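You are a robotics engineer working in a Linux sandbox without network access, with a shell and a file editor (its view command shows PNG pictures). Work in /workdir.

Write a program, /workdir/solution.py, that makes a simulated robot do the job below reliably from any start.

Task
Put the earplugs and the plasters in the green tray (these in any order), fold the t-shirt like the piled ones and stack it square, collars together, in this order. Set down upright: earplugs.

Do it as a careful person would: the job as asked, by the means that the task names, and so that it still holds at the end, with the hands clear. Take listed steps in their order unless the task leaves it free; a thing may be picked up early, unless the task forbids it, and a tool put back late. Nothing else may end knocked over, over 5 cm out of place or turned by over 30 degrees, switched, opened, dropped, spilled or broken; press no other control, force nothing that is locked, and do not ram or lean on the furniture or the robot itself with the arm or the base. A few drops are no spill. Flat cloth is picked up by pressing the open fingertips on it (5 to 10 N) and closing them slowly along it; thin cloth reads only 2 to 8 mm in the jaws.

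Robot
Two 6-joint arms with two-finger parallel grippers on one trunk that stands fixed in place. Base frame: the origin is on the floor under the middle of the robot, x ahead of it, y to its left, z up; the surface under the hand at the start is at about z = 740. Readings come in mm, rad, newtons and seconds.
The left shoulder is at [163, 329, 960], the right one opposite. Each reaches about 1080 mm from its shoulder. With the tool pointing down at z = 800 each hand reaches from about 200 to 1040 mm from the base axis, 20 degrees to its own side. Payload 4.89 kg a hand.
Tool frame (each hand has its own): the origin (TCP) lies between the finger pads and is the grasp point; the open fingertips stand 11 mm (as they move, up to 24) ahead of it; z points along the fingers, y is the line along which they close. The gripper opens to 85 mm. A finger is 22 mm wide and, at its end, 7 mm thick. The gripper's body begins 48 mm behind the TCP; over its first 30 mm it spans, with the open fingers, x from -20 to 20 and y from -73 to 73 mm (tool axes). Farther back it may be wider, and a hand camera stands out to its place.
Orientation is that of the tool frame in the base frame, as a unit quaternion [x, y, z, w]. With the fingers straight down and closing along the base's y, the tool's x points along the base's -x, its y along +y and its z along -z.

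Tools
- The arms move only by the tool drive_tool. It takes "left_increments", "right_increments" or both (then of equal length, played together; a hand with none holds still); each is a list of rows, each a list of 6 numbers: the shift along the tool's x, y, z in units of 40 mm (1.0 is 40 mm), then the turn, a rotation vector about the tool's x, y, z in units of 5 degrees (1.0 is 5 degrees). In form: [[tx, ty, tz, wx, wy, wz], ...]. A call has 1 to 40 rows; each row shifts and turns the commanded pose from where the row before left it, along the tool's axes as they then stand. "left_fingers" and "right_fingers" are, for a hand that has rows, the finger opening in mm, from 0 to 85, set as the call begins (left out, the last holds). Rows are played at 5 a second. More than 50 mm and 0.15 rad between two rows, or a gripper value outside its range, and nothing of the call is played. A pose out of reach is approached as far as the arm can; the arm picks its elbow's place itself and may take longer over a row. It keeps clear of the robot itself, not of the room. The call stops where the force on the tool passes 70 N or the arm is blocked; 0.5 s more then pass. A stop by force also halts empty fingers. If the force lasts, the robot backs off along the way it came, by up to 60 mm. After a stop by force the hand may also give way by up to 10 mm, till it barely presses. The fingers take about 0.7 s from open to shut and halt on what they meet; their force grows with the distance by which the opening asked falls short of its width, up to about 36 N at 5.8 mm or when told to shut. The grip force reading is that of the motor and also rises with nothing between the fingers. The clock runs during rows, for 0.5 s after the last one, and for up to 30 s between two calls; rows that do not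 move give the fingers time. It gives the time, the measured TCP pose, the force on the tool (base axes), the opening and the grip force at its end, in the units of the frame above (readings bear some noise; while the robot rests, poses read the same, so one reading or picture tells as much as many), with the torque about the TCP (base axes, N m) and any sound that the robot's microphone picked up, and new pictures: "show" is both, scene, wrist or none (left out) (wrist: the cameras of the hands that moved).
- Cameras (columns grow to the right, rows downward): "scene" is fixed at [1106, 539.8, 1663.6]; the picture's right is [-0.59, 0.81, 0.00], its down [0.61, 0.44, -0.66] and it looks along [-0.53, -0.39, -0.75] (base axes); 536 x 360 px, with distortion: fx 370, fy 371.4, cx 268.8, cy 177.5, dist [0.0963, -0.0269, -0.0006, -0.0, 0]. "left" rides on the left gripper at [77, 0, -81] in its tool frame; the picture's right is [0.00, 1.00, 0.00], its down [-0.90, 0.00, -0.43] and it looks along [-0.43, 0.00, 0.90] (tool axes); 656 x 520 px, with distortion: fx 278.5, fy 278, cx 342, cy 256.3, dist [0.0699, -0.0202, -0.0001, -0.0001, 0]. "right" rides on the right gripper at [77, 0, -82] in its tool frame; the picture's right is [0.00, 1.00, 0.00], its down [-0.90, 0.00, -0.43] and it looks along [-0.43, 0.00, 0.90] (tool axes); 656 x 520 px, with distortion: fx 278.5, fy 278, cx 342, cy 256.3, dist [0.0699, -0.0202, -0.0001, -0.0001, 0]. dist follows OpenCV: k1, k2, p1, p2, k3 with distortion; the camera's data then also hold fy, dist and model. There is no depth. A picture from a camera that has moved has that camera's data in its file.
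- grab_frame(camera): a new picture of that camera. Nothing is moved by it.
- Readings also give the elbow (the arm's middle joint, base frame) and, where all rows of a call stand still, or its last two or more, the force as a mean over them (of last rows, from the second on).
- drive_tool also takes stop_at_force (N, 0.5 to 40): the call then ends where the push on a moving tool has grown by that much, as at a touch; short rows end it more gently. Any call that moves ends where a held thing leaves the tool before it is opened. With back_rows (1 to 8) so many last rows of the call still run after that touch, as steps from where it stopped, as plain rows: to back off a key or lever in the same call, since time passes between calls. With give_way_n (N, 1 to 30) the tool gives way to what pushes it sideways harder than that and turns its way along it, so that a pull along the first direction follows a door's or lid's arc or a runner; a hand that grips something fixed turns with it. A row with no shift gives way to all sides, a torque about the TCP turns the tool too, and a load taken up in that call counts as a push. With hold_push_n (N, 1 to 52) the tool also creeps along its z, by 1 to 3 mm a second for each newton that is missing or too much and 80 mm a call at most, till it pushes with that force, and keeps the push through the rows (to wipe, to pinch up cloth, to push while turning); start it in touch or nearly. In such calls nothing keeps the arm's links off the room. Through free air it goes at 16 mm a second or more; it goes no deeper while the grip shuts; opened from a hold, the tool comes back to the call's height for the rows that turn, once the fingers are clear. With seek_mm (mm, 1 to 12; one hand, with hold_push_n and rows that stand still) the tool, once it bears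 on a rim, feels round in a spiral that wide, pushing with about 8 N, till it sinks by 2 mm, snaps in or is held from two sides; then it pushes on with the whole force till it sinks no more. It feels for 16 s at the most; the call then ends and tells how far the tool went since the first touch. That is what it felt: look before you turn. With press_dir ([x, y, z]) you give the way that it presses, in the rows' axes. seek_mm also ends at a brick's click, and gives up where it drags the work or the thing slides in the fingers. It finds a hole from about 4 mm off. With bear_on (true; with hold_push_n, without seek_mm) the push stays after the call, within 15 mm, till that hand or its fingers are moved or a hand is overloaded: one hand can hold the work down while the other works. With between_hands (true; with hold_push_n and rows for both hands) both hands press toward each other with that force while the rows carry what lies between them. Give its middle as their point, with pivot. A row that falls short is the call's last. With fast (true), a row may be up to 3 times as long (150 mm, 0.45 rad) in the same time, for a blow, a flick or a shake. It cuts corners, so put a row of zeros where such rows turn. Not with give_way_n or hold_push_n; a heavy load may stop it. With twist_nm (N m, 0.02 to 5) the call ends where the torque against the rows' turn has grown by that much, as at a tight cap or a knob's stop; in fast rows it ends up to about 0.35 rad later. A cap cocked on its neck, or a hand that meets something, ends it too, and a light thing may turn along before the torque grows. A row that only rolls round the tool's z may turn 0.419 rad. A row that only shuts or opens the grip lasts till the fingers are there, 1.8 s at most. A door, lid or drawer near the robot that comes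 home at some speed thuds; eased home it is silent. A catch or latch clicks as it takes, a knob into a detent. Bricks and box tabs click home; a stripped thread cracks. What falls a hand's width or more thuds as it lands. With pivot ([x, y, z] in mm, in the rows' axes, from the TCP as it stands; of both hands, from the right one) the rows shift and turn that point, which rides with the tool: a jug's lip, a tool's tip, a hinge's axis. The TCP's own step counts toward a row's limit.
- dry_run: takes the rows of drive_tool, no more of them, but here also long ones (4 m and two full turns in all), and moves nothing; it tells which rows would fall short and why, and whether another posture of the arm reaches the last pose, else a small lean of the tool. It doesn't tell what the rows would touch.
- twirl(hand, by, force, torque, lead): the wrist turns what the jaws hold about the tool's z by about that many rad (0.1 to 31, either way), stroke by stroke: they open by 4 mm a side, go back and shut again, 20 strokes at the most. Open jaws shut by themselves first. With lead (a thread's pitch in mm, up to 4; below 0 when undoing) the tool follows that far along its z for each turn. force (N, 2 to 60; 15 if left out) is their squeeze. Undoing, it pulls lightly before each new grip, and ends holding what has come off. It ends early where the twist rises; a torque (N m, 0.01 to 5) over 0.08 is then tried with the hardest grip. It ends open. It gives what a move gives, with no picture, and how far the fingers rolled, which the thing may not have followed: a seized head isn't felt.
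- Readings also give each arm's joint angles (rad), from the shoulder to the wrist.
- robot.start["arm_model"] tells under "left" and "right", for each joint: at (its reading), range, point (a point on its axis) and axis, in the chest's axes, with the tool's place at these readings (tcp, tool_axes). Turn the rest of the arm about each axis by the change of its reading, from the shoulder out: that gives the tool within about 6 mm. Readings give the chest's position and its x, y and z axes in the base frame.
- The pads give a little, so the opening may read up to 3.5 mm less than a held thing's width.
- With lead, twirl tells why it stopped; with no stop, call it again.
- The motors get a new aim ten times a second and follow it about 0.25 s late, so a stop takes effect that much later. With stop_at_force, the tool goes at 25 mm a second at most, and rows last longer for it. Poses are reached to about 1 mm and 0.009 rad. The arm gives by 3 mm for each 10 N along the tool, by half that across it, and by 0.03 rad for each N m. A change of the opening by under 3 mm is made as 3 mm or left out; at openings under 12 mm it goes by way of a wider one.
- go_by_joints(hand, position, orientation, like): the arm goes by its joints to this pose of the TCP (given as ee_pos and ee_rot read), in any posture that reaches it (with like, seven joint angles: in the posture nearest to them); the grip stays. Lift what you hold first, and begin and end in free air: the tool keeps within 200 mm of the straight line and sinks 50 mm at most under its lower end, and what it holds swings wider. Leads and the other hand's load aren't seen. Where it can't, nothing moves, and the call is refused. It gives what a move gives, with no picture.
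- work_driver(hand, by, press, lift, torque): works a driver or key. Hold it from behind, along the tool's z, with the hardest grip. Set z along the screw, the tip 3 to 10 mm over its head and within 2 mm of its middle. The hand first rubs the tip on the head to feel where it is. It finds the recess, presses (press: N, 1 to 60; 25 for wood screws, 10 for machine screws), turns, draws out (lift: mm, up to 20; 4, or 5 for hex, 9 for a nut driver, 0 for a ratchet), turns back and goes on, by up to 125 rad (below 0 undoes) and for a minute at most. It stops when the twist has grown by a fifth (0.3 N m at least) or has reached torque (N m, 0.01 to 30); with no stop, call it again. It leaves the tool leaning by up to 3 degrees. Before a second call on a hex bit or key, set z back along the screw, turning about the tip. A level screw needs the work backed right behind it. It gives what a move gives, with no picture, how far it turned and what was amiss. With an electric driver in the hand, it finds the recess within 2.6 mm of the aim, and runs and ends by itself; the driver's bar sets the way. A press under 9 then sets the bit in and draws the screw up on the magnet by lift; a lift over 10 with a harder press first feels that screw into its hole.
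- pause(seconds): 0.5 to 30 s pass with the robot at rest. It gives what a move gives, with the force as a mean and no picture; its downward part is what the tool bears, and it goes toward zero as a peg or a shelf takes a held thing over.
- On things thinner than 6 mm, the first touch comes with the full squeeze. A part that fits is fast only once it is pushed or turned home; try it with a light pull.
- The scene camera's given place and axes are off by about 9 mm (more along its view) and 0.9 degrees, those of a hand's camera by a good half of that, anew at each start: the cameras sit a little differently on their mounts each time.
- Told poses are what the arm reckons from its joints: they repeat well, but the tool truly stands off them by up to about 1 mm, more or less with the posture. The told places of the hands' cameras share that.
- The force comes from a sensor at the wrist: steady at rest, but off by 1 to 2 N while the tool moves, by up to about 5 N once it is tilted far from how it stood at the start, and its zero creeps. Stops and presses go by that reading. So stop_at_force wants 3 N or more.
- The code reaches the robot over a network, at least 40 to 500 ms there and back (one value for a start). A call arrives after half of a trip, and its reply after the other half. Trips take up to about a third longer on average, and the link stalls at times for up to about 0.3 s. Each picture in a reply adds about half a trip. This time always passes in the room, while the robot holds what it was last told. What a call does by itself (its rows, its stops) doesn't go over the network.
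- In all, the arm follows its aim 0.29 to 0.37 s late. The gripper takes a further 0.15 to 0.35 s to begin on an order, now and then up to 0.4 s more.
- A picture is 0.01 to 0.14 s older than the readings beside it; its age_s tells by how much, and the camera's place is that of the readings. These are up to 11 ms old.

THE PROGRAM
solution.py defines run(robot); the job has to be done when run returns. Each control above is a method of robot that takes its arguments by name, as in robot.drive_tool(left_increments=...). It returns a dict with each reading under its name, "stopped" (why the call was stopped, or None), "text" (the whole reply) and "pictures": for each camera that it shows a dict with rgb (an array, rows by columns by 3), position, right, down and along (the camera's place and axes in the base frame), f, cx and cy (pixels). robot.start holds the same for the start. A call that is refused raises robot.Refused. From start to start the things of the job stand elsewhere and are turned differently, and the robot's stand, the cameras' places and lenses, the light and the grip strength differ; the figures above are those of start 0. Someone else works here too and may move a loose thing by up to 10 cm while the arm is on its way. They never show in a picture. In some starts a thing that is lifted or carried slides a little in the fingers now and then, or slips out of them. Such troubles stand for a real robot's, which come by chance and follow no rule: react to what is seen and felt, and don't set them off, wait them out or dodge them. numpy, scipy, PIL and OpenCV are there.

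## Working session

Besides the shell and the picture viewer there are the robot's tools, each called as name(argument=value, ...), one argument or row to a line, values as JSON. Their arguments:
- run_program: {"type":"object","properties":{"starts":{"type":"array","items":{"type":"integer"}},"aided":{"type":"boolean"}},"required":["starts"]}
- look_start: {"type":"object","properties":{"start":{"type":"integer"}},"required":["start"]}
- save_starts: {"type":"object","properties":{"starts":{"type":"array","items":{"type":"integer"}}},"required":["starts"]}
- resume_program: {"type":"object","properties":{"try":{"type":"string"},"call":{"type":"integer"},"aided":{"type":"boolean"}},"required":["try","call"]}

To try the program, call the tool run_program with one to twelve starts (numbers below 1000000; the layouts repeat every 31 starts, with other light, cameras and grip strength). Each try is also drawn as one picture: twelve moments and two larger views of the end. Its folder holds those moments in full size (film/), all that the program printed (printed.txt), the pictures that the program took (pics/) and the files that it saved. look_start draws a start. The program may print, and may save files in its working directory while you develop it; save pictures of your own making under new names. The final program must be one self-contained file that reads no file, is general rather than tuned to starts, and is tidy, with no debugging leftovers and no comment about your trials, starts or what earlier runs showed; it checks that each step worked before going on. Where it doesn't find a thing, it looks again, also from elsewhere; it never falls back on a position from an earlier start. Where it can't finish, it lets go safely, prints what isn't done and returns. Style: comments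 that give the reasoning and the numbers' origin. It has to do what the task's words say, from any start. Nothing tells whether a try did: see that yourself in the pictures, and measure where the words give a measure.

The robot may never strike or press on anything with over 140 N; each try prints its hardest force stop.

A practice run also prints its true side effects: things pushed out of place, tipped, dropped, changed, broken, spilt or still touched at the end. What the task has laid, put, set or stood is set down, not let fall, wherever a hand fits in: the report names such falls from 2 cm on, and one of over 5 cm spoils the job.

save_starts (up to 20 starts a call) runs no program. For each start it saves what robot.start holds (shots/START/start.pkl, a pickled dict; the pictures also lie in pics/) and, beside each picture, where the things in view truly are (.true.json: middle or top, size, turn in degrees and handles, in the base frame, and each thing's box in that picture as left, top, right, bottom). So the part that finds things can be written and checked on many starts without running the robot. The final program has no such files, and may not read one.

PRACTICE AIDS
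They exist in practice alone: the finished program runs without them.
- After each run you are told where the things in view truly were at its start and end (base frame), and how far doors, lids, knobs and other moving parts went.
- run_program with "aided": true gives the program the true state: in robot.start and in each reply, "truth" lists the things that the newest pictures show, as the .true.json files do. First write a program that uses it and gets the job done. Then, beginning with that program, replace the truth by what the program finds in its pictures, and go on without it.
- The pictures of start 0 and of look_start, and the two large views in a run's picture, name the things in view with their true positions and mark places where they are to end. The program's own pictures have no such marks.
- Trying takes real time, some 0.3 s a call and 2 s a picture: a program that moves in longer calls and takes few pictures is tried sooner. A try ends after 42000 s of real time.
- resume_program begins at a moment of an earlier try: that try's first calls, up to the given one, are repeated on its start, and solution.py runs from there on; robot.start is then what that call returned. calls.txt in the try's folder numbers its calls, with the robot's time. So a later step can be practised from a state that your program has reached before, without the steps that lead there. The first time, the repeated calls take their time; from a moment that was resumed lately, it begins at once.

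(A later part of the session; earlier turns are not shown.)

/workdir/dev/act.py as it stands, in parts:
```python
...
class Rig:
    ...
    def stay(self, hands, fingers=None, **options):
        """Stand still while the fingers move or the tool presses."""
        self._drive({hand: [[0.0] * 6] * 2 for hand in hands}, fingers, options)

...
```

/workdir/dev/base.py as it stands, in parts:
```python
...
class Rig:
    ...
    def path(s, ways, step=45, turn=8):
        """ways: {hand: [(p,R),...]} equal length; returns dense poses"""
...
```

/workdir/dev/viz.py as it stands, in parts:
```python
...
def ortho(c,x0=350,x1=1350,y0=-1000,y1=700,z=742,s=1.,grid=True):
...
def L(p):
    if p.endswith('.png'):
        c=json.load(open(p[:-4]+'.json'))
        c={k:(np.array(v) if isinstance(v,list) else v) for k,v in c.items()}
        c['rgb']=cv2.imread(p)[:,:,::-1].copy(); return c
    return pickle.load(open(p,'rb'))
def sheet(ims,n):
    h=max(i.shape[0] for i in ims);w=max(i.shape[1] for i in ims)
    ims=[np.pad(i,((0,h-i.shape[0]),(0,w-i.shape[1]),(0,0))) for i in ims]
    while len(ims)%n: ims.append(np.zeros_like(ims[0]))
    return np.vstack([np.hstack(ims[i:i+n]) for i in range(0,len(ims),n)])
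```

```bash
cd /workdir; cat dev/act.py
```

```text
# ------------------------------------------------------------------ moving

class Trouble(Exception):
    """A step did not work; the message says what was seen or felt."""


def at(xy, height):
    """The point `height` above the table."""
    return np.array([xy[0], xy[1], TABLE + height])


def tipped(degrees, toward):
    """The turn that swings a tool's fingertips out toward a bearing."""
    return Rot.from_rotvec(np.radians(degrees) * np.r_[unit(toward - 90), 0])


def yawed(degrees):
    return Rot.from_euler("z", degrees, degrees=True)


def down(yaw=0.0):
    """Fingers straight down, closing along the bearing yaw + 90; the camera is on the side yaw + 180."""
    return yawed(yaw) * Rot.from_quat([0, 1, 0, 0])


def in_reach(hand, tip, turn):
    """Whether the arm gets there with its elbow still bent. The lengths are those of the arm model."""
    along = turn.apply([0, 0, 1])
    wrist = tip - (242 + TIP) * along - np.r_[ARM_FOOT[hand], 960]
    radius = max(np.linalg.norm(wrist[:2]), 135)
    plane = unit(bearing(wrist) + SIDE[hand] * np.degrees(np.arcsin(134 / radius)))
    offset = 100 * unit(bearing([along[:2] @ plane, along[2]]) + 90)
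    return np.linalg.norm([np.sqrt(radius ** 2 - 134 ** 2), wrist[2]] - offset) < 800     # 817 when straight


def leaning(hand, tip, turn, toward, most):
    """The orientation tipped toward a bearing just as far as reach demands, or None."""
    return next((tipped(lean, toward) * turn for lean in range(0, most + 1, 2)
                 if in_reach(hand, tip, tipped(lean, toward) * turn)), None)


class Rig:
    """Both arms and their cameras. A pose is (tip, turn): the shut fingertips' place and the orientation."""

    def __init__(self, robot):
        self.robot, self.reading = robot, robot.start
        self.mounts = {hand: np.zeros(6) for hand in SIDE}

    def pose(self, hand):
        turn = Rot.from_quat(self.reading[hand + "_ee_rot"])
        return np.array(self.reading[hand + "_ee_pos"]) + turn.apply([0, 0, TIP]), turn

    def width(self, hand):
        return self.reading[hand + "_grip_width"]

    def view(self, hand):
        return View(self.robot.grab_frame(camera=hand)["pictures"][hand], hand, self.mounts[hand])

    def _drive(self, rows, fingers, options):
        call = {hand + "_increments": rows[hand] for hand in rows}
        if fingers is not None:
            call.update({hand + "_fingers": float(fingers) for hand in rows})
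        self.reading = self.robot.drive_tool(**call, **options)

    def stay(self, hands, fingers=None, **options):
        """Stand still while the fingers move or the tool presses."""
        self._drive({hand: [[0.0] * 6] * 2 for hand in hands}, fingers, options)

    def _rows(self, stations, step):
        """Rows along straight lines through the stations, from where the hands are; at most one call's worth."""
        here = {hand: self.pose(hand) for hand in stations[0]}
        rows = {hand: [] for hand in here}
        for index, station in enumerate(stations):
            spins = {hand: (here[hand][1].inv() * station[hand][1]).as_rotvec() for hand in here}
            count = int(max(1, *(np.ceil(max(np.linalg.norm(station[hand][0] - here[hand][0]) / step,
                                             np.linalg.norm(spins[hand]) / 0.14)) for hand in here)))
            if index and len(rows[next(iter(here))]) + count > 40:
                return rows, stations[index:]
            for hand, (start, turn) in here.items():
                spin = Rot.from_rotvec(spins[hand] / count)
                for _ in range(min(count, 40)):
                    shift = turn.inv().apply((station[hand][0] - start) / count) + [0, 0, TIP] - spin.apply([0, 0, TIP])
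                    rows[hand].append([*map(float, shift / 40), *map(float, spin.as_rotvec(degrees=True) / 5)])
                    turn = turn * spin
            if count > 40:
                return rows, stations
            here = dict(station)
        return rows, []

    def move(self, *stations, step=45, fingers=None):
        """Take the hands through stations, each a dict of poses by hand; `step` is the mm for each 0.2 s."""
        left_to_go = list(stations)
        for _ in range(len(stations) + 2):
            rows, left_to_go = self._rows(left_to_go, step)
            self._drive(rows, fingers, {})
            if self.reading["stopped"]:
                raise Trouble(self.reading["stopped"])
            if not left_to_go:
                break
        for hand, (tip, _) in stations[-1].items():
            if np.linalg.norm(self.pose(hand)[0] - tip) > 12:
                raise Trouble(f"the {hand} hand stopped short of {np.round(tip)}")

    def feel(self, station, force):
        """Go slowly toward a station; True where something was met on the way."""
        self._drive(self._rows([station], 4)[0], None, {"stop_at_force": force})
        return bool(self.reading["stopped"])

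    def shifted(self, hands, by):
        return {hand: (self.pose(hand)[0] + by, self.pose(hand)[1]) for hand in hands}

    def rise(self, hands=("left", "right"), height=150):
        """Bring the hands that are low straight up, clear of all that is on the table."""
        low = {hand: (at(tip, height), turn) for hand in hands for tip, turn in [self.pose(hand)]
               if tip[2] < TABLE + height - 20}
        if low:
            self.move(low)

    def pinch(self, poses, opening=45):
        """Pinch up flat cloth: open fingertips pressed on it with 7 N, then shut along it."""
        def above(height):         # a tipped finger touches with its lower corner, 11 mm off its middle
            return {hand: (tip + UP * (height + 11 * abs(turn.apply([1, 0, 0])[2])), turn)
                    for hand, (tip, turn) in poses.items()}

        self.move(above(90), above(30), above(5), fingers=opening)
        self.stay(poses, hold_push_n=7)
        self.stay(poses, fingers=0, hold_push_n=7)
        self.check_cloth(poses)

    def check_cloth(self, hands):
        for hand in hands:
            if not 1.2 < self.width(hand) < 25:                # cloth reads 2 to 8 mm, empty jaws 0
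                raise Trouble(f"no cloth in the {hand} hand")

    def look_for(self, what, finder, near, hands, distance, busy=None):
        """Aim a camera at `near` and let `finder` search its picture; failing that, from other places."""
        self.rise([hand for hand in SIDE if hand != busy])
        for hand, farther, yaw, aside in [(hand, *other) for other in VANTAGES for hand in hands]:
            target = at(near + np.array(aside), 0)
            toward = bearing(target[:2] - ARM_FOOT[hand])
            turns = (tipped(lean, toward) * down(yaw) for lean in range(0, 50, 3))
            poses = ((target - turn.apply([0, 0, distance + farther]), turn) for turn in turns)
            pose = next((pose for pose in poses if in_reach(hand, *pose)), None)
            if pose:
                self.move({**{other: PARKED[other] for other in SIDE if other != busy}, hand: pose}, fingers=85)
                found = finder(self.view(hand))
                if found is not None:
                    return found
        raise Trouble(f"{what} can't be seen")


# ------------------------------------------------------------------ the job

class Job:
    def __init__(self, robot):
        self.rig = Rig(robot)

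    def survey(self):
        """Look over the table from three poses a hand, calibrate the cameras, note where things are."""
        views = []
        for station in SURVEY:
            self.rig.move(station, fingers=85)
            views += [self.rig.view(hand) for hand in station]
        calibrate(views, self.rig.mounts)

        def first(finder):
            return next((found for found in map(finder, views) if found is not None), None)

        self.tubs = {name: first(lambda view: find_tub(view, *TUBS[name])) for name in TUBS}
        self.tray = first(find_tray)
        self.cloth = cloth_map(views[2], TABLE + 4) | cloth_map(views[3], TABLE + 4)
        self.shirt = first(find_shirt)
        self.pile = first(find_pile)

    def grip_yaw(self, middle, yaw):
        """Of the yaws round `yaw`, the one that keeps the open fingers farthest from the cloth."""
        room = cv2.distanceTransform(1 - self.cloth, cv2.DIST_L2, 3) * CELL

        def clearance(turn):
            cols, rows = np.round(xy_to_cells([middle + side * 42 * unit(turn + 90) for side in (1, -1)])).astype(int).T
            return min(room[rows.clip(0, len(MAP_X) - 1), cols.clip(0, len(MAP_Y) - 1)].min(), 35)

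        return max(yaw + np.arange(-45, 46, 15), key=lambda turn: clearance(turn) - 0.05 * abs(turn - yaw))

    def put_in_tray(self, name):
        rig = self.rig
        colour, diameter, height = TUBS[name]
        middle = self.tubs[name]
        hand = min(SIDE, key=lambda hand: np.linalg.norm(middle - ARM_FOOT[hand]))
        other = "left" if hand == "right" else "right"
        grip = height - 30
        lean = 0 if hand == "left" else 22

        def hold(yaw):
            return tipped(lean, yaw + 180) * down(yaw)

        turn = hold(self.grip_yaw(middle, -90))
        for _ in range(3):
            rig.rise([hand])
            rig.move({hand: (at(middle, grip + 3) - turn.apply([0, 0, 80]), turn)}, fingers=85)
            seen = find_tub(rig.view(hand), *TUBS[name])
            if seen is None:
                seen = rig.look_for(name, lambda view: find_tub(view, *TUBS[name]), middle, [hand], 350)
            moved, middle = np.linalg.norm(seen - middle), seen
            if moved < 12:
                break
        rig.move({hand: (at(middle, grip + 3) - turn.apply([0, 0, 50]), turn)}, fingers=diameter + 22)
        if rig.feel({hand: (at(middle, grip + 3), turn)}, 6):
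            raise Trouble("met something")
        rig.stay([hand], fingers=0)
        if abs(rig.width(hand) - diameter) > 6:
            raise Trouble("not gripped")
        watch = self.tray[0] + [30, 230 * SIDE[other] - (60 if other == "right" else 100)]
        self.tray = rig.look_for("tray", find_tray, watch, [other], 480, busy=hand)
        slot = self.tray[0] + SIDE[hand] * 34 * unit(self.tray[1])
        placing = hold(self.tray[1] - 180)
        carry = grip + 3 + (45 if hand == "left" else 58)
        rig.move({hand: (at(middle, carry), turn)}, {hand: (at(slot, carry), placing)},
                 {hand: (at(slot, grip + 3 + 20), placing)}, step=35)
        rig.feel({hand: (at(slot, grip + 3 - 6), placing)}, 4)
        rig.stay([hand], fingers=diameter + 16)
        rig.rise([hand])

    def fold_sides(self):
        rig = self.rig
        near = self.shirt[0].mean(0) if self.shirt else np.array([750.0, 0])
        outline, hem, neck = rig.look_for("shirt", find_shirt, near, ["right", "left"], 590)
        shoulder = at(inside_edge(outline, neck, 142, 11), 0)
        seam = at(inside_edge(outline, hem, -137, 11), 0)
        turns = {"left": tipped(28, neck.heading) * down(neck.heading), "right": down(neck.heading)}
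        rig.move({hand: (at(tip - [40, 0, 0], 150), turns[hand]) for hand, tip in (("left", shoulder), ("right", seam))})
        rig.pinch({"left": (shoulder, turns["left"]), "right": (seam, turns["right"])})

        def line(middle, height, heading, length, roll):
            turn = tipped(roll, heading - 90) * yawed(heading - neck.heading)
            return {hand: (at(middle + SIDE[hand] * length / 2 * unit(heading), height), turn * turns[hand])
                    for hand in SIDE}

        start = (shoulder + seam)[:2] / 2
        lane = Frame(self.tray[0] + [62, -329 + LANE_LEFT], 83)
        rig.move(line(start + [-45, -10], 130, 14, 470, 0), line(start + [-90, -60], 330, 35, 540, 10),
                 line(lane.place + [30, -40], 480, 60, 580, 25), line(lane.place, 560, lane.heading, 620, 35), step=42)
        rig.check_cloth(SIDE)
        rig.feel(line(lane.place, 560, lane.heading, 660, 35), 3.5)
        length = np.linalg.norm(rig.pose("left")[0] - rig.pose("right")[0])
        rig.move(*[line(lane.base([0, -out]), height, lane.heading + slant, length - slack, roll)
                   for out, height, roll, slant, slack in LAY_SIDES], step=26)
        rig.check_cloth(SIDE)
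        rig.stay(SIDE, fingers=30)
        self.strip_near = lane.base([0, -140])

    def plan_tug(self, packet, size, edges=("right", "left", "fold")):
        """Best single pull that takes the packet on to the pile."""
        goal = self.pile[0]
        length, width = size
        grips = []
        for along in np.arange(-length / 2 + 30, length / 2 - 75, 10):
            grips += [(along, SIDE[edge] * (width / 2 - TUG_INSET), SIDE[edge] * 90) for edge in edges if edge in SIDE]
        if "fold" in edges:
            grips += [(TUG_INSET - length / 2, left, 180) for left in np.arange(30 - width / 2, width / 2 - 29, 10)]
        grips = np.array(grips)
        points, normals = grips[:, :2], grips[:, 2]
        pull = goal.base(points) - packet.base(points)
        way, run = np.degrees(np.arctan2(pull[:, 1], pull[:, 0])), np.linalg.norm(pull, axis=1)
        arm, axis = np.linalg.norm(points, axis=1), np.degrees(np.arctan2(points[:, 1], points[:, 0]))
        steer = np.radians(wrap(packet.heading + axis - way))
        left_over = np.degrees(2 * np.arctan(np.tan(steer / 2) * np.exp(-run / (arm + 120 ** 2 / arm))))
        askew = wrap(way + left_over - axis - goal.heading)
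        slant = np.abs(wrap(way - packet.heading - normals))
        cost = 15 * np.abs(askew) + 3 * np.maximum(slant - 50, 0)
        best = np.argmin(cost)
        return cost[best] + run[best], points[best], normals[best], askew[best]

    def fold_in_half(self):
        rig = self.rig
        pile, pile_outline = self.pile
        strip, outline, mark = rig.look_for("strip", lambda view: find_strip(view, pile.base(pile.local(pile_outline) * 1.1)),
                                            self.strip_near, ["left", "right"], 560)
        right, left = edges_at(outline, -FOLD_LENGTH)
        size = FOLD_LENGTH, left - right
        self.mark = strip.local(mark[0]) + [FOLD_LENGTH / 2, 0], mark[1] - strip.heading
        self.size = size
        note('strip', strip.place, strip.heading, 'len', np.ptp(outline[:, 0]), 'edges', [np.round(edges_at(outline, s)) for s in (-70, -200, -360, -500, -640)], 'mark', self.mark)
        out = strip.heading - 90
        tips = {"left": at(strip.base([-FOLD_LENGTH, left - 14]), 4), "right": at(strip.base([-FOLD_LENGTH, right + 14]), 4)}
        turns = {"left": tipped(30, out) * down(out), "right": leaning("right", tips["right"] + UP * 130, tipped(10, out) * down(out), out, 26)}
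        span = size[1] - 28 + 6

        def line(middle, height, heading, roll, most=40):
            turn = tipped(roll, heading) * yawed(heading - strip.heading)
            station = {}
            for hand in SIDE:
                tip = at(middle + SIDE[hand] * span / 2 * unit(heading + 90), height)
                station[hand] = tip, leaning(hand, tip, turn * turns[hand], heading - 90, most)
            return station

        def laying(packet):
            return [line(packet.base([out - FOLD_LENGTH / 2, 0]), height, packet.heading, roll, most)
                    for out, height, roll, most in LAY_HALF]

        choices = []
        for slant in SLANTS:
            for ahead in range(-80, 81, 20):
                for aside in range(ASIDE_MIN, 261, 20):
                    packet = Frame(pile.base([ahead, aside]), pile.heading + slant)
                    cost = self.plan_tug(packet, size, ["right"])[0]
                    off_pile = pile.local(packet.base([FOLD_LENGTH / 2, -size[1] / 2]))[1] - 143
                    overhang = self.tray[0][0] - 113 - packet.base([-FOLD_LENGTH / 2, size[1] / 2])[0]
                    choices.append((cost + 2 * max(off_pile, 0) + 3 * max(overhang, 0), packet))
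        choices.sort(key=lambda choice: choice[0])
        cost, packet = next((cost, packet) for cost, packet in choices
                            if all(turn is not None for station in laying(packet) for _, turn in station.values()))
        note('lay', round(cost), pile.local(packet.place), packet.heading - pile.heading, self.plan_tug(packet, size, ["right"]))
        rig.move({"right": (tips["right"] + UP * 130, turns["right"]), "left": (tips["left"] + [-60, 120, 130], turns["left"])})
        rig.pinch({hand: (tips[hand], turns[hand]) for hand in SIDE})
        middle = (tips["left"] + tips["right"])[:2] / 2
        stations = laying(packet)
        rig.move(line(middle, 200, strip.heading, 10), line(middle, 385, strip.heading - 10, 25), stations[0], step=35)
        rig.check_cloth(SIDE)
        rig.move(*stations[1:], step=26)
        rig.check_cloth(SIDE)
        rig.stay(SIDE, fingers=35)
        self.packet = packet

    def find_packet(self, view):
        offset, slant = self.mark
        for middle, line in prints(view, TABLE + PILE_HEIGHT + 10):
            heading = self.packet.heading + (line - slant - self.packet.heading + 90) % 180 - 90
            packet = Frame(Frame(middle, heading).base(-offset), heading)
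            if np.linalg.norm(packet.place - self.packet.place) < 80 and abs(heading - self.packet.heading) < 30:
                return packet
        return None

    def square_up(self):
        rig = self.rig
        pile = self.pile[0]
        for n in range(TUGS + 1):
            packet = self.packet = rig.look_for("packet", self.find_packet, self.packet.place, ["right"], 400)
            note('packet', pile.local(packet.place), wrap(packet.heading - pile.heading))
            corners = np.array([[1, 1], [1, -1], [-1, 1], [-1, -1]]) * self.size / 2
            if np.linalg.norm(packet.base(corners) - pile.base(corners), axis=1).max() < 12 or n == TUGS:
                return
            cost, point, normal, askew = self.plan_tug(packet, self.size)
            note('tug', cost, point, normal, askew)
            start, end = packet.base(point), pile.base(point)
            outward = bearing(start - ARM_FOOT["right"])
            yaw = packet.heading + normal + (90 if TUG_ACROSS else 0)
            yaw = outward + (yaw - outward + 90) % 180 - 90
            swing = wrap(pile.heading - packet.heading)
            rig.move({"right": (at(start, 200), down(yaw))})
            rig.pinch({"right": (at(start, PILE_HEIGHT + 12), down(yaw))}, TUG_OPENING)
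            low = rig.pose("right")[0][2] - TABLE
            rig.move({"right": (at(start + 0.1 * (end - start), low + TUG_LIFT), down(yaw + 0.15 * swing))},
                     {"right": (at(start + 0.85 * (end - start), max(low, PILE_HEIGHT) + TUG_LIFT), down(yaw + 0.9 * swing))},
                     {"right": (at(end, PILE_HEIGHT + 12), down(yaw + swing))}, step=20)
            rig.stay(["right"], fingers=TUG_OPENING)
            self.packet = Frame(pile.place, pile.heading)


def run(robot):
    job = Job(robot)
    job.survey()
    job.pile = job.rig.look_for("pile", find_pile, job.pile[0].place if job.pile else np.array([730., -580]), ["right"], 420)
    note('pile', job.pile[0].place, job.pile[0].heading, 'tray', job.tray, job.tubs)
    for name in TUBS:
        job.put_in_tray(name)
    job.fold_sides()
    job.fold_in_half()
    job.square_up()
```

```bash
cd /workdir; cat dev/const.py dev/log.py dev/var.py dev/mk.sh dev/viz.py
```

```text
UP = np.array([0, 0, 1.0])
TIP = 24.0
SIDE = {"left": 1, "right": -1}
ARM_FOOT = {"left": np.array([60.0, 420.0]), "right": np.array([60.0, -420.0])}
PARKED = {hand: (at([480, 560 * side], 330), down()) for hand, side in SIDE.items()}
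VANTAGES = [(0, 0, (0, 0)), (70, 0, (40, 0)), (70, 35, (-40, 60)), (70, -35, (-40, -60))]
SURVEY = [{"left": (at([640, 280], 440), tipped(12, 10) * down(100)), "right": (at([660, -460], 370), down(100))},
          {"left": (at([660, 200], 530), tipped(12, 0) * down()), "right": (at([640, -520], 530), tipped(12, 0) * down())},
          {"left": (at([600, 330], 390), down(-100)), "right": (at([620, -470], 440), tipped(12, -10) * down(-100))}]
TUBS = {"earplugs": ("yellow", 44, 52), "plasters": ("blue", 48, 44)}
LANE_LEFT = 15
LAY_SIDES = [(45, 535, 35, -7.5, 0), (340, 240, 45, -7.5, 0), (260, 230, 40, -6, 0), (160, 170, 30, -3, 0), (72, 82, 20, -1, 10), (15, 18, 15, 0, 30)]
FOLD_LENGTH = 365
LAY_HALF = [(345, 400, 27, 34), (335, 340, 27, 34), (120, 150, 22, 24), (12, 58, 10, 16)]
SLANTS = range(0, 51, 10)
ASIDE_MIN = 0
TUG_INSET, TUG_ACROSS, TUG_OPENING, TUG_LIFT, TUGS = 14, False, 45, 20, 2


# ---- development logging
import os, sys, time, pickle, traceback
np.set_printoptions(precision=1, suppress=True, linewidth=220)
START = int(os.getcwd().split('start')[-1].split('_')[0]) if 'start' in os.getcwd() else -1
_log = open('log.txt', 'w', buffering=1); _t0 = time.time(); _n = [0]
def note(*a): print('>>', *[round(x, 1) if isinstance(x, float) else x for x in a], file=_log)
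_drive0, _view0, _run0 = Rig._drive, Rig.view, run
def _drive1(self, rows, fingers, options):
    _drive0(self, rows, fingers, options); r = self.reading; _n[0] += 1
    f = sys._getframe(2)
    while f.f_code.co_name in ('pinch', 'rise'): f = f.f_back
    print(f"#{_n[0]} t{r['time_s']:.0f} r{time.time()-_t0:.0f} {f.f_code.co_name}:{sys._getframe(1).f_code.co_name}", *[f"|{h[0]} {np.round(self.pose(h)[0]).astype(int).tolist()} F{np.round(r[h+'_wrist_force']).astype(int).tolist()} w{r[h+'_grip_width']}".replace(', ', ',') for h in rows], (r['stopped'] or '')[:90], [(k, r[k]) for k in r if k not in self.robot.start and k != 'truth' and 'mean force' not in k and 'joints allow' not in k] or '', file=_log)
def _view1(self, hand):
    r = self.robot.grab_frame(camera=hand); _n[0] += 1
    pickle.dump(dict(r['pictures'][hand], hand=hand, mount=self.mounts[hand].copy(), truth=r.get('truth')), open(f'v{_n[0]:03d}_{hand}.pkl', 'wb'))
    print(f'#{_n[0]} view {hand}', file=_log)
    return View(r['pictures'][hand], hand, self.mounts[hand])
Rig._drive, Rig.view = _drive1, _view1
def run(robot):
    globals().update(VARIANTS.get(START, {})); note('variant', VARIANTS.get(START))
    try: _run0(robot)
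    except Exception: traceback.print_exc(file=_log); print('FAILED', repr(sys.exc_info()[1]))
VARIANTS = {}
def _ls(o, sl, k): return [(o - 295, 535, 35, sl, 0), (o, 240, 45, sl, 0), (o - 80, 230, 40, sl * .8, 0), (160, 170, 30, sl * .4, 0), (72, 82, 20, -1, k / 3), (15, 18, 15, 0, k)]
_A = dict(); _B = dict(TUG_ACROSS=True); _C = dict(TUG_ACROSS=True, TUG_INSET=24, TUG_OPENING=70); _D = dict(TUG_INSET=22, TUG_OPENING=60, TUG_LIFT=8); _E = dict(TUG_LIFT=45)
VARIANTS = {
 40: dict(_A, LAY_SIDES=_ls(340, -7.5, 30)), 55: dict(_A, LAY_SIDES=_ls(340, -7.5, 15)),
 42: dict(_B, LAY_SIDES=_ls(340, -9, 30)), 60: dict(_B, LAY_SIDES=_ls(355, -7.5, 20)),
 44: dict(_C, LAY_SIDES=_ls(325, -7.5, 20)), 43: dict(_C, LAY_SIDES=_ls(340, -6, 20)),
 56: dict(_D, LAY_SIDES=_ls(340, -7.5, 20)), 31: dict(_E, LAY_SIDES=_ls(340, -7.5, 5)),
 48: dict(_A, LAY_SIDES=_ls(340, -7.5, 20)), 52: dict(_C, LAY_SIDES=_ls(340, -7.5, 20)), 34: dict(_B, LAY_SIDES=_ls(355, -9, 20)), 58: dict(_A, LAY_SIDES=_ls(325, -9, 20))}
cd /workdir; cat dev/vis.py dev/act.py dev/const.py dev/log.py dev/var.py > solution.py; python3 -m py_compile solution.py
import pickle,numpy as np,cv2,sys,json,glob,os
def project(c,P):
    d=np.asarray(P,float)-c['position']; z=d@c['along']; zz=np.maximum(z,1e-3)
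    x=d@c['right']/zz; y=d@c['down']/zz; k1,k2,p1,p2,k3=c['dist']; r2=x*x+y*y
    g=1+k1*r2+k2*r2*r2+k3*r2**3
    u=c['cx']+c['f']*(x*g+2*p1*x*y+p2*(r2+2*x*x)); v=c['cy']+c['fy']*(y*g+p1*(r2+2*y*y)+2*p2*x*y)
    bad=(z<=0)|(r2>2.8)
    return np.where(bad,-1e4,u),np.where(bad,-1e4,v)
def ortho(c,x0=350,x1=1350,y0=-1000,y1=700,z=742,s=1.,grid=True):
    X,Y=np.meshgrid(np.arange(x1,x0,-s),np.arange(y1,y0,-s),indexing='ij')
    u,v=project(c,np.stack([X,Y,np.full_like(X,z,dtype=float)],-1))
    im=cv2.remap(c['rgb'][:,:,::-1].copy(),u.astype(np.float32),v.astype(np.float32),cv2.INTER_CUBIC)
    if grid:
        o=im.copy()
        for x in range(int(np.ceil(x0/100))*100,int(x1)+1,100):
            r=int((x1-x)/s);cv2.line(o,(0,r),(5000,r),(255,255,0),1);cv2.putText(im,str(x),(0,r-2),0,.45,(0,255,255),1);cv2.putText(o,str(x),(0,r-2),0,.45,(0,255,255),1)
        for y in range(int(np.ceil(y0/100))*100,int(y1)+1,100):
            r=int((y1-y)/s);cv2.line(o,(r,0),(r,5000),(255,255,0),1);cv2.putText(im,str(y),(r+2,12),0,.45,(0,255,255),1);cv2.putText(o,str(y),(r+2,12),0,.45,(0,255,255),1)
        im=cv2.addWeighted(im,.65,o,.35,0)
    return im
def L(p):
    if p.endswith('.png'):
        c=json.load(open(p[:-4]+'.json'))
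        c={k:(np.array(v) if isinstance(v,list) else v) for k,v in c.items()}
        c['rgb']=cv2.imread(p)[:,:,::-1].copy(); return c
    return pickle.load(open(p,'rb'))
def sheet(ims,n):
    h=max(i.shape[0] for i in ims);w=max(i.shape[1] for i in ims)
    ims=[np.pad(i,((0,h-i.shape[0]),(0,w-i.shape[1]),(0,0))) for i in ims]
    while len(ims)%n: ims.append(np.zeros_like(ims[0]))
    return np.vstack([np.hstack(ims[i:i+n]) for i in range(0,len(ims),n)])
```

```bash
cd /workdir; cat runs/011_start34/log.txt | cut -c1-200; ls runs/011_start34 runs/011_start34/film
```

```text
>> variant {'TUG_ACROSS': True, 'LAY_SIDES': [(60, 535, 35, -9, 0), (355, 240, 45, -9, 0), (275, 230, 40, -7.2, 0), (160, 170, 30, -3.6, 0), (72, 82, 20, -1, 6.666666666666667), (15, 18, 15, 0, 20)]}
#1 t3 r9 survey:move |l [640,280,1180] F[0,0,0] w85.3 |r [660,-460,1110] F[0,1,0] w85.3  
#2 view left
#3 view right
#4 t7 r27 survey:move |l [660,200,1270] F[0,0,0] w85.3 |r [641,-520,1271] F[0,0,0] w85.3  
#5 view left
#6 view right
#7 t11 r48 survey:move |l [600,330,1130] F[0,0,1] w85.3 |r [621,-469,1179] F[1,0,0] w85.3  
#8 view left
#9 view right
#10 t18 r81 look_for:move |l [481,561,1070] F[0,0,0] w85.3 |r [776,-549,1160] F[1,0,-1] w85.3  
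#11 view right
>> pile [ 777.2 -548.1] 15.9 tray (array([600.5, 361.1]), 89.38777160644531) {'earplugs': array([790.4, 374.3]), 'plasters': array([ 737.7, -309.4])}
#12 t22 r103 put_in_tray:move |l [789,374,844] F[0,0,0] w85.3  
#13 view left
#14 t25 r118 put_in_tray:move |l [791,376,815] F[0,0,0] w66.2  
#15 t28 r134 put_in_tray:feel |l [792,374,764] F[0,0,0] w66.2  
#16 t31 r147 put_in_tray:stay |l [791,375,764] F[-1,0,0] w43.6  
#17 t35 r174 look_for:move |r [611,53,1220] F[1,0,0] w85.3  
#18 view right
#19 t38 r193 put_in_tray:move |l [600,394,785] F[0,0,0] w43.6  
#20 t40 r204 put_in_tray:feel |l [599,394,768] F[0,0,1] w43.6 stopped in row 7 (left hand): the force on the tool changed by as much as was asked; the c [('stopped in row 7 (left hand)', "the force on
#21 t42 r212 put_in_tray:stay |l [599,394,768] F[0,0,0] w59.8  
#22 t43 r217 put_in_tray:move |l [600,395,891] F[0,0,0] w59.8  
#23 t47 r235 put_in_tray:move |r [738,-338,831] F[2,0,0] w85.3  
#24 view right
#25 t50 r247 put_in_tray:move |r [737,-329,803] F[1,0,0] w70.6  
#26 t53 r261 put_in_tray:feel |r [737,-311,756] F[1,0,0] w70.6  
#27 t56 r273 put_in_tray:stay |r [737,-311,756] F[1,0,0] w47.2  
#28 t59 r290 look_for:move |l [629,490,1220] F[0,0,0] w85.3  
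#29 view left
#30 t65 r325 put_in_tray:move |r [599,327,774] F[0,0,-1] w47.2  
#31 t67 r336 put_in_tray:feel |r [599,328,760] F[1,0,0] w47.2 stopped in row 6 (right hand): the force on the tool changed by as much as was asked; the  [('stopped in row 6 (right hand)', "the force o
#32 t68 r344 put_in_tray:stay |r [599,328,760] F[1,0,0] w64.4  
#33 t70 r349 put_in_tray:move |r [598,327,890] F[1,0,0] w64.4  
#34 t73 r363 look_for:move |l [480,560,1070] F[0,0,0] w85.3 |r [666,-66,1310] F[1,0,0] w85.3  
#35 view right
#36 t77 r381 fold_sides:move |l [961,204,891] F[0,0,1] w85.3 |r [532,104,890] F[1,1,0] w85.3  
#37 t79 r398 fold_sides:move |l [999,203,750] F[0,0,1] w45.4 |r [573,105,745] F[1,0,0] w45.4  
#38 t80 r438 fold_sides:stay |l [1000,203,747] F[0,0,1] w45.4 |r [573,105,740] F[0,0,2] w45.4  
#39 t86 r887 fold_sides:stay |l [1003,202,747] F[-1,-1,7] w4.3 |r [573,105,742] F[0,0,7] w4.7  
#40 t92 r1231 fold_sides:move |l [700,352,1298] F[0,0,0] w4.3 |r [624,-260,1297] F[1,1,0] w4.3  
#41 t94 r1337 fold_sides:feel |l [702,374,1299] F[0,-2,1] w4.3 |r [621,-279,1299] F[1,3,0] w4.3  
#42 t102 r1944 fold_sides:move |l [779,361,823] F[1,-1,1] w4.0 |r [687,-286,822] F[1,2,0] w4.3  
#43 t104 r2109 fold_sides:move |l [715,363,757] F[1,0,2] w4.0 |r [636,-272,759] F[1,0,1] w4.3  
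#44 t105 r2232 fold_sides:stay |l [715,362,757] F[1,0,2] w29.9 |r [636,-271,759] F[1,0,0] w30.2  
#45 t107 r2263 look_for:move |l [715,362,891] F[0,1,1] w29.9 |r [636,-272,890] F[0,0,0] w30.2  
#46 t110 r2272 look_for:move |l [696,85,1288] F[0,0,0] w85.3 |r [481,-561,1070] F[1,0,0] w85.0  
#47 view left
>> strip [854.6 376. ] 82.4 len 685.8 edges [array([-137.,  144.]), array([-141.,  140.]), array([-140.,  138.]), array([-141.,  140.]), array([-140.,  141.])] mark (array([15.2,  1.6]), 90.5939728914
>> lay 76 [-0. 60.] 10.0 (np.float64(76.21910547958862), array([  27.5, -125. ]), np.float64(-90.0), np.float64(0.41508017591002044))
#48 t115 r2292 fold_in_half:move |r [931,-1,874] F[0,0,0] w85.0 |l [623,151,874] F[-1,0,1] w85.3  
#49 t117 r2330 fold_in_half:move |l [683,30,755] F[-1,1,1] w45.4 |r [932,-3,753] F[0,1,0] w44.6  
#50 t118 r2432 fold_in_half:stay |l [685,30,751] F[-1,0,1] w45.4 |r [933,-3,749] F[1,0,2] w44.6  
#51 t124 r3035 fold_in_half:stay |l [689,29,748] F[-2,0,8] w2.2 |r [935,-4,747] F[0,0,8] w4.0  
#52 t131 r3538 fold_in_half:move |l [854,-303,1135] F[0,1,-2] w2.2 |r [965,-536,1133] F[1,1,0] w2.5  
#53 t136 r3909 fold_in_half:move |l [551,-452,799] F[0,1,0] w2.2 |r [663,-678,798] F[2,1,2] w2.5  
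#54 t138 r4031 fold_in_half:stay |l [551,-451,798] F[-1,0,0] w35.3 |r [663,-678,798] F[1,0,1] w35.3  
#55 t139 r4074 look_for:move |l [552,-452,890] F[-1,0,-1] w35.3 |r [662,-679,890] F[0,0,1] w35.3  
#56 t145 r4089 look_for:move |l [477,560,1072] F[-1,0,0] w85.3 |r [760,-489,1140] F[1,0,0] w85.3  
#57 view right
>> packet [-0.3 65.5] 8.5
>> tug 78.1 [  27.5 -125. ] -90.0 -0.3
#58 t147 r4097 square_up:move |r [837,-588,941] F[1,0,0] w85.3  
#59 t149 r4130 square_up:move |r [836,-588,796] F[1,0,2] w45.4  
#60 t150 r4201 square_up:stay |r [836,-588,793] F[1,0,1] w45.4  
#61 t156 r4761 square_up:stay |r [836,-588,789] F[0,0,6] w8.3  
#62 t158 r4915 square_up:move |r [838,-659,790] F[0,3,6] w4.7  
#63 t161 r5166 square_up:stay |r [838,-658,791] F[1,0,0] w44.6  
#64 t163 r5243 look_for:move |r [838,-660,886] F[1,1,0] w44.6  
#65 t165 r5252 look_for:move |l [480,560,1070] F[0,0,0] w85.3 |r [779,-548,1140] F[1,0,0] w85.0  
#66 view right
>> packet [-5.  -9.9] 3.0
>> tug 16.4 [-12.5 125. ] 90.0 -0.0
#67 t167 r5263 square_up:move |r [723,-446,940] F[1,0,0] w85.0  
#68 t169 r5281 square_up:move |r [723,-445,797] F[1,0,0] w44.6  
#69 t170 r5330 square_up:stay |r [722,-446,791] F[1,0,0] w44.6  
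#70 t173 r5471 square_up:stay |r [723,-446,785] F[0,1,6] w2.2  
#71 t175 r5569 square_up:move |r [730,-430,789] F[1,-1,1] w2.2  
#72 t177 r5623 square_up:stay |r [730,-431,789] F[1,0,0] w45.4  
#73 t178 r5656 look_for:move |r [731,-431,889] F[0,0,-1] w45.4  
#74 t180 r5660 look_for:move |l [480,560,1070] F[0,0,0] w85.3 |r [777,-548,1140] F[2,0,0] w85.3  
#75 view right
>> packet [ 2.2 -0.2] 1.4
runs/011_start34:
calls.txt
film
film.png
log.txt
pics
printed.txt
solution.py
v002_left.pkl
v003_right.pkl
v005_left.pkl
v006_right.pkl
v008_left.pkl
v009_right.pkl
v011_right.pkl
v013_left.pkl
v018_right.pkl
v024_right.pkl
v029_left.pkl
v035_right.pkl
v047_left.pkl
v057_right.pkl
v066_right.pkl
v075_right.pkl

runs/011_start34/film:
00_0s.png
01_18s.png
02_31s.png
03_43s.png
04_56s.png
05_73s.png
06_92s.png
07_110s.png
08_124s.png
09_145s.png
10_165s.png
11_181s.png
```

```bash
cd /workdir; cat > dev/pk.py <<'E'
import sys,glob,os; sys.path.insert(0,'dev')
from viz import *
# last N views of given runs, ortho around the pile
n=int(sys.argv[2]); ims=[]
for d in sys.argv[3:]:
    fs=sorted(glob.glob(f'runs/{d}/v*.pkl'))[-n:]
    for f in fs:
        c=L(f); im=ortho(c,400,1100,-900,-150,z=785,s=1.6)
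        cv2.putText(im,d[-2:]+' '+os.path.basename(f)[:4],(50,35),0,.7,(255,255,255),2); ims.append(im)
cv2.imwrite('v/'+sys.argv[1]+'.png',sheet(ims,max(n,3)))
E
python3 dev/pk.py a 3 011_start34 011_start44 011_start42; for s in 34 44 42; do grep -n "view\|>>" runs/011_start$s/log.txt | tail -12 | cut -c1-160; done
```

```text
37:#35 view right
49:#47 view left
50:>> strip [854.6 376. ] 82.4 len 685.8 edges [array([-137.,  144.]), array([-141.,  140.]), array([-140.,  138.]), array([-141.,  140.]), array([-140.,  141.]
51:>> lay 76 [-0. 60.] 10.0 (np.float64(76.21910547958862), array([  27.5, -125. ]), np.float64(-90.0), np.float64(0.41508017591002044))
61:#57 view right
62:>> packet [-0.3 65.5] 8.5
63:>> tug 78.1 [  27.5 -125. ] -90.0 -0.3
72:#66 view right
73:>> packet [-5.  -9.9] 3.0
74:>> tug 16.4 [-12.5 125. ] 90.0 -0.0
83:#75 view right
84:>> packet [ 2.2 -0.2] 1.4
26:#24 view right
31:#29 view left
37:#35 view right
48:#46 view left
49:>> strip [843.3 230.5] 83.1 len 690.8 edges [array([-125.,  142.]), array([-135.,  133.]), array([-138.,  130.]), array([-131.,  131.]), array([-126.,  136.]
50:>> lay 212 [-60. 160.] 30.0 (np.float64(212.19485012064226), array([  57.5, -109.2]), np.float64(-90.0), np.float64(0.5595055132235416))
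60:#56 view right
61:>> packet [-72.4 148.3] 37.8
62:>> tug 225.7 [  77.5 -109.2] -90.0 0.4
71:#65 view right
72:>> packet [8.8 0.8] 3.5
73:>> tug 18.5 [-158.5 -103.2] 180.0 0.1
37:#35 view right
49:#47 view left
50:>> strip [845.7 231.8] 82.5 len 691.9 edges [array([-124.,  139.]), array([-127.,  126.]), array([-133.,  125.]), array([-131.,  129.]), array([-126.,  132.]
51:>> lay 203 [-40. 160.] 30.0 (np.float64(203.40131637133794), array([  47.5, -115.1]), np.float64(-90.0), np.float64(0.26087274945649597))
61:#57 view right
62:>> packet [-46.5 146.9] 38.8
63:>> tug 214.9 [  67.5 -115.1] -90.0 -0.0
72:#66 view right
73:>> packet [-6.  15.1] 3.2
74:>> tug 21.7 [  97.5 -115.1] -90.0 -0.1
83:#75 view right
84:>> packet [ -1.3 -11.4] 6.0
```

View /workdir/v/a.png

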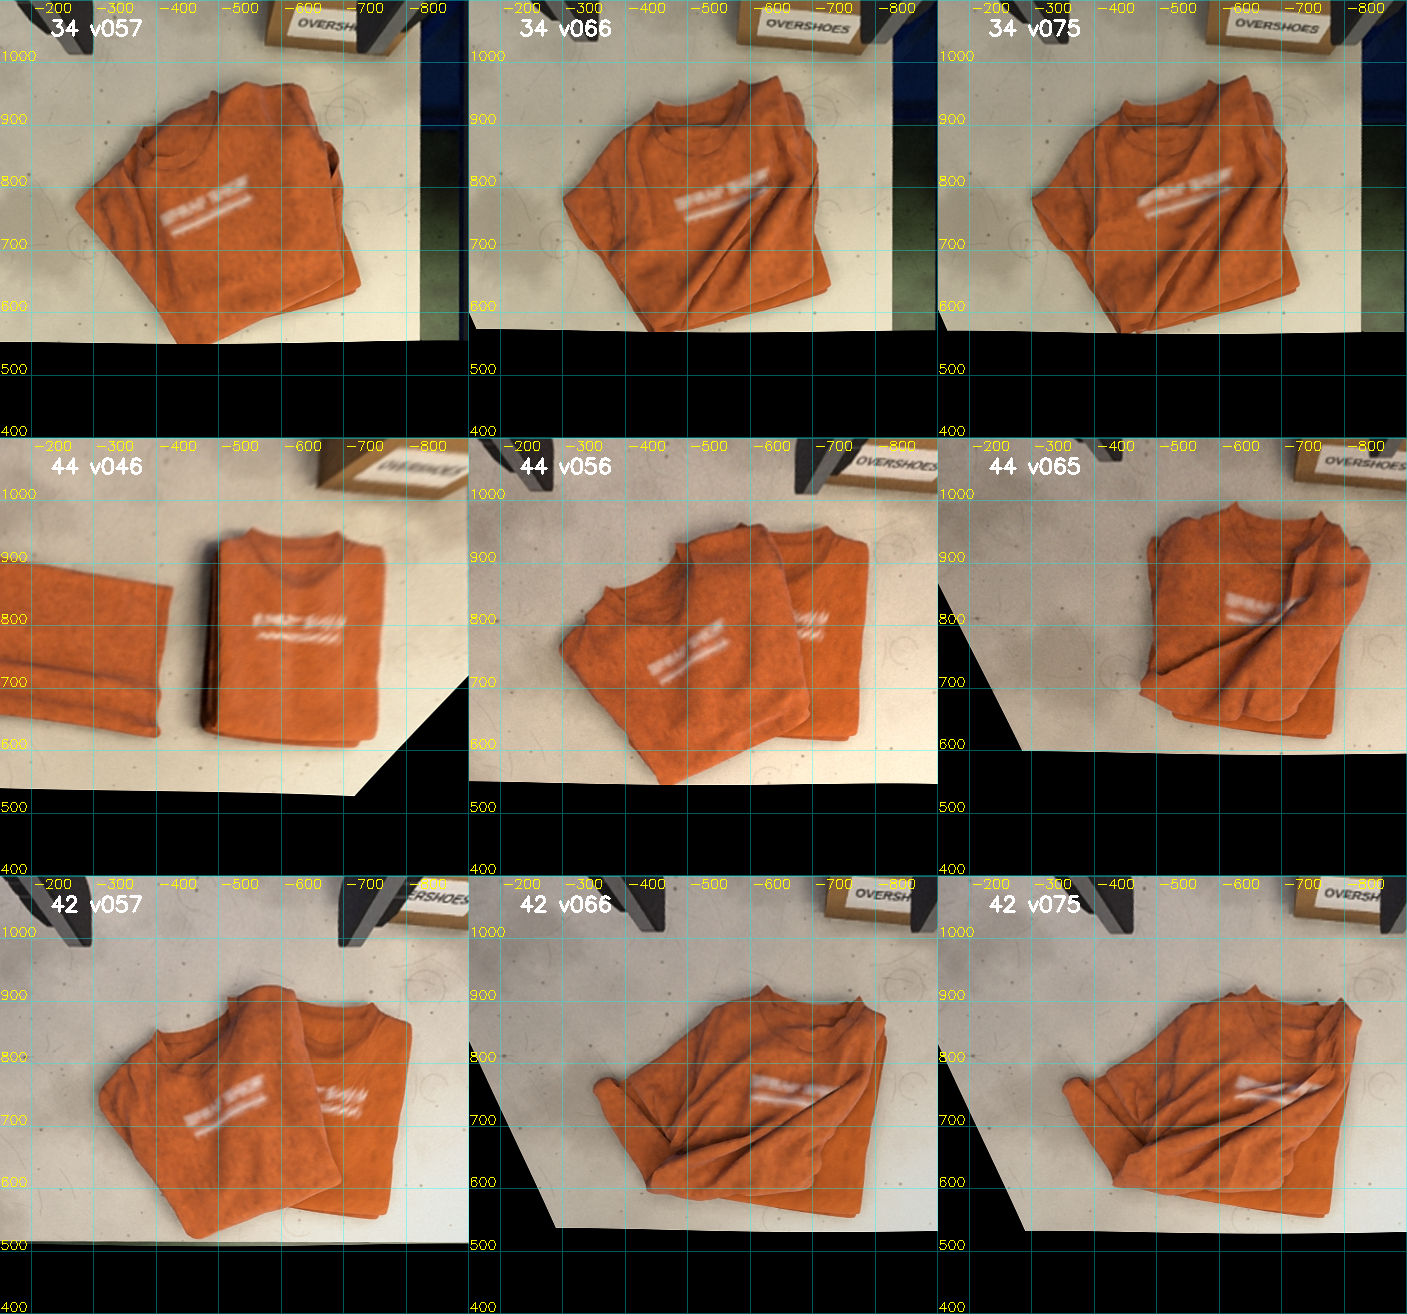

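```bash
cd /workdir; cat > dev/pk1.py <<'E'
import sys,glob,os,re; sys.path.insert(0,'dev')
from viz import *
ims=[]
for d in sorted(glob.glob('runs/011_*')):
    t=open(d+'/log.txt').read()
    m=re.search(r'fold_in_half:stay[^\n]*w3[45][^\n]*\n(?:[^\n]*\n)*?#(\d+) view (\w+)',t)
    if not m: continue
    c=L(f'{d}/v{int(m[1]):03d}_{m[2]}.pkl'); im=ortho(c,450,1050,-830,-150,z=775,s=1.7)
    w=re.findall(r'fold_in_half:stay[^\n]*',t)[1]; w=re.findall(r'w([\d.]+)',w)
    cv2.putText(im,d[-2:]+' '+' '.join(w),(50,35),0,.7,(255,255,255),2); ims.append(im)
cv2.imwrite('v/a.png',sheet(ims,3))
E
python3 dev/pk1.py; cat runs/011_start56/printed.txt | tail; tail -5 runs/011_start56/calls.txt | cut -c1-300
```

```text
71 185.7 s drive_tool
72 188.0 s drive_tool
73 189.6 s drive_tool
74 192.8 s drive_tool
75 193.1 s grab_frame
```

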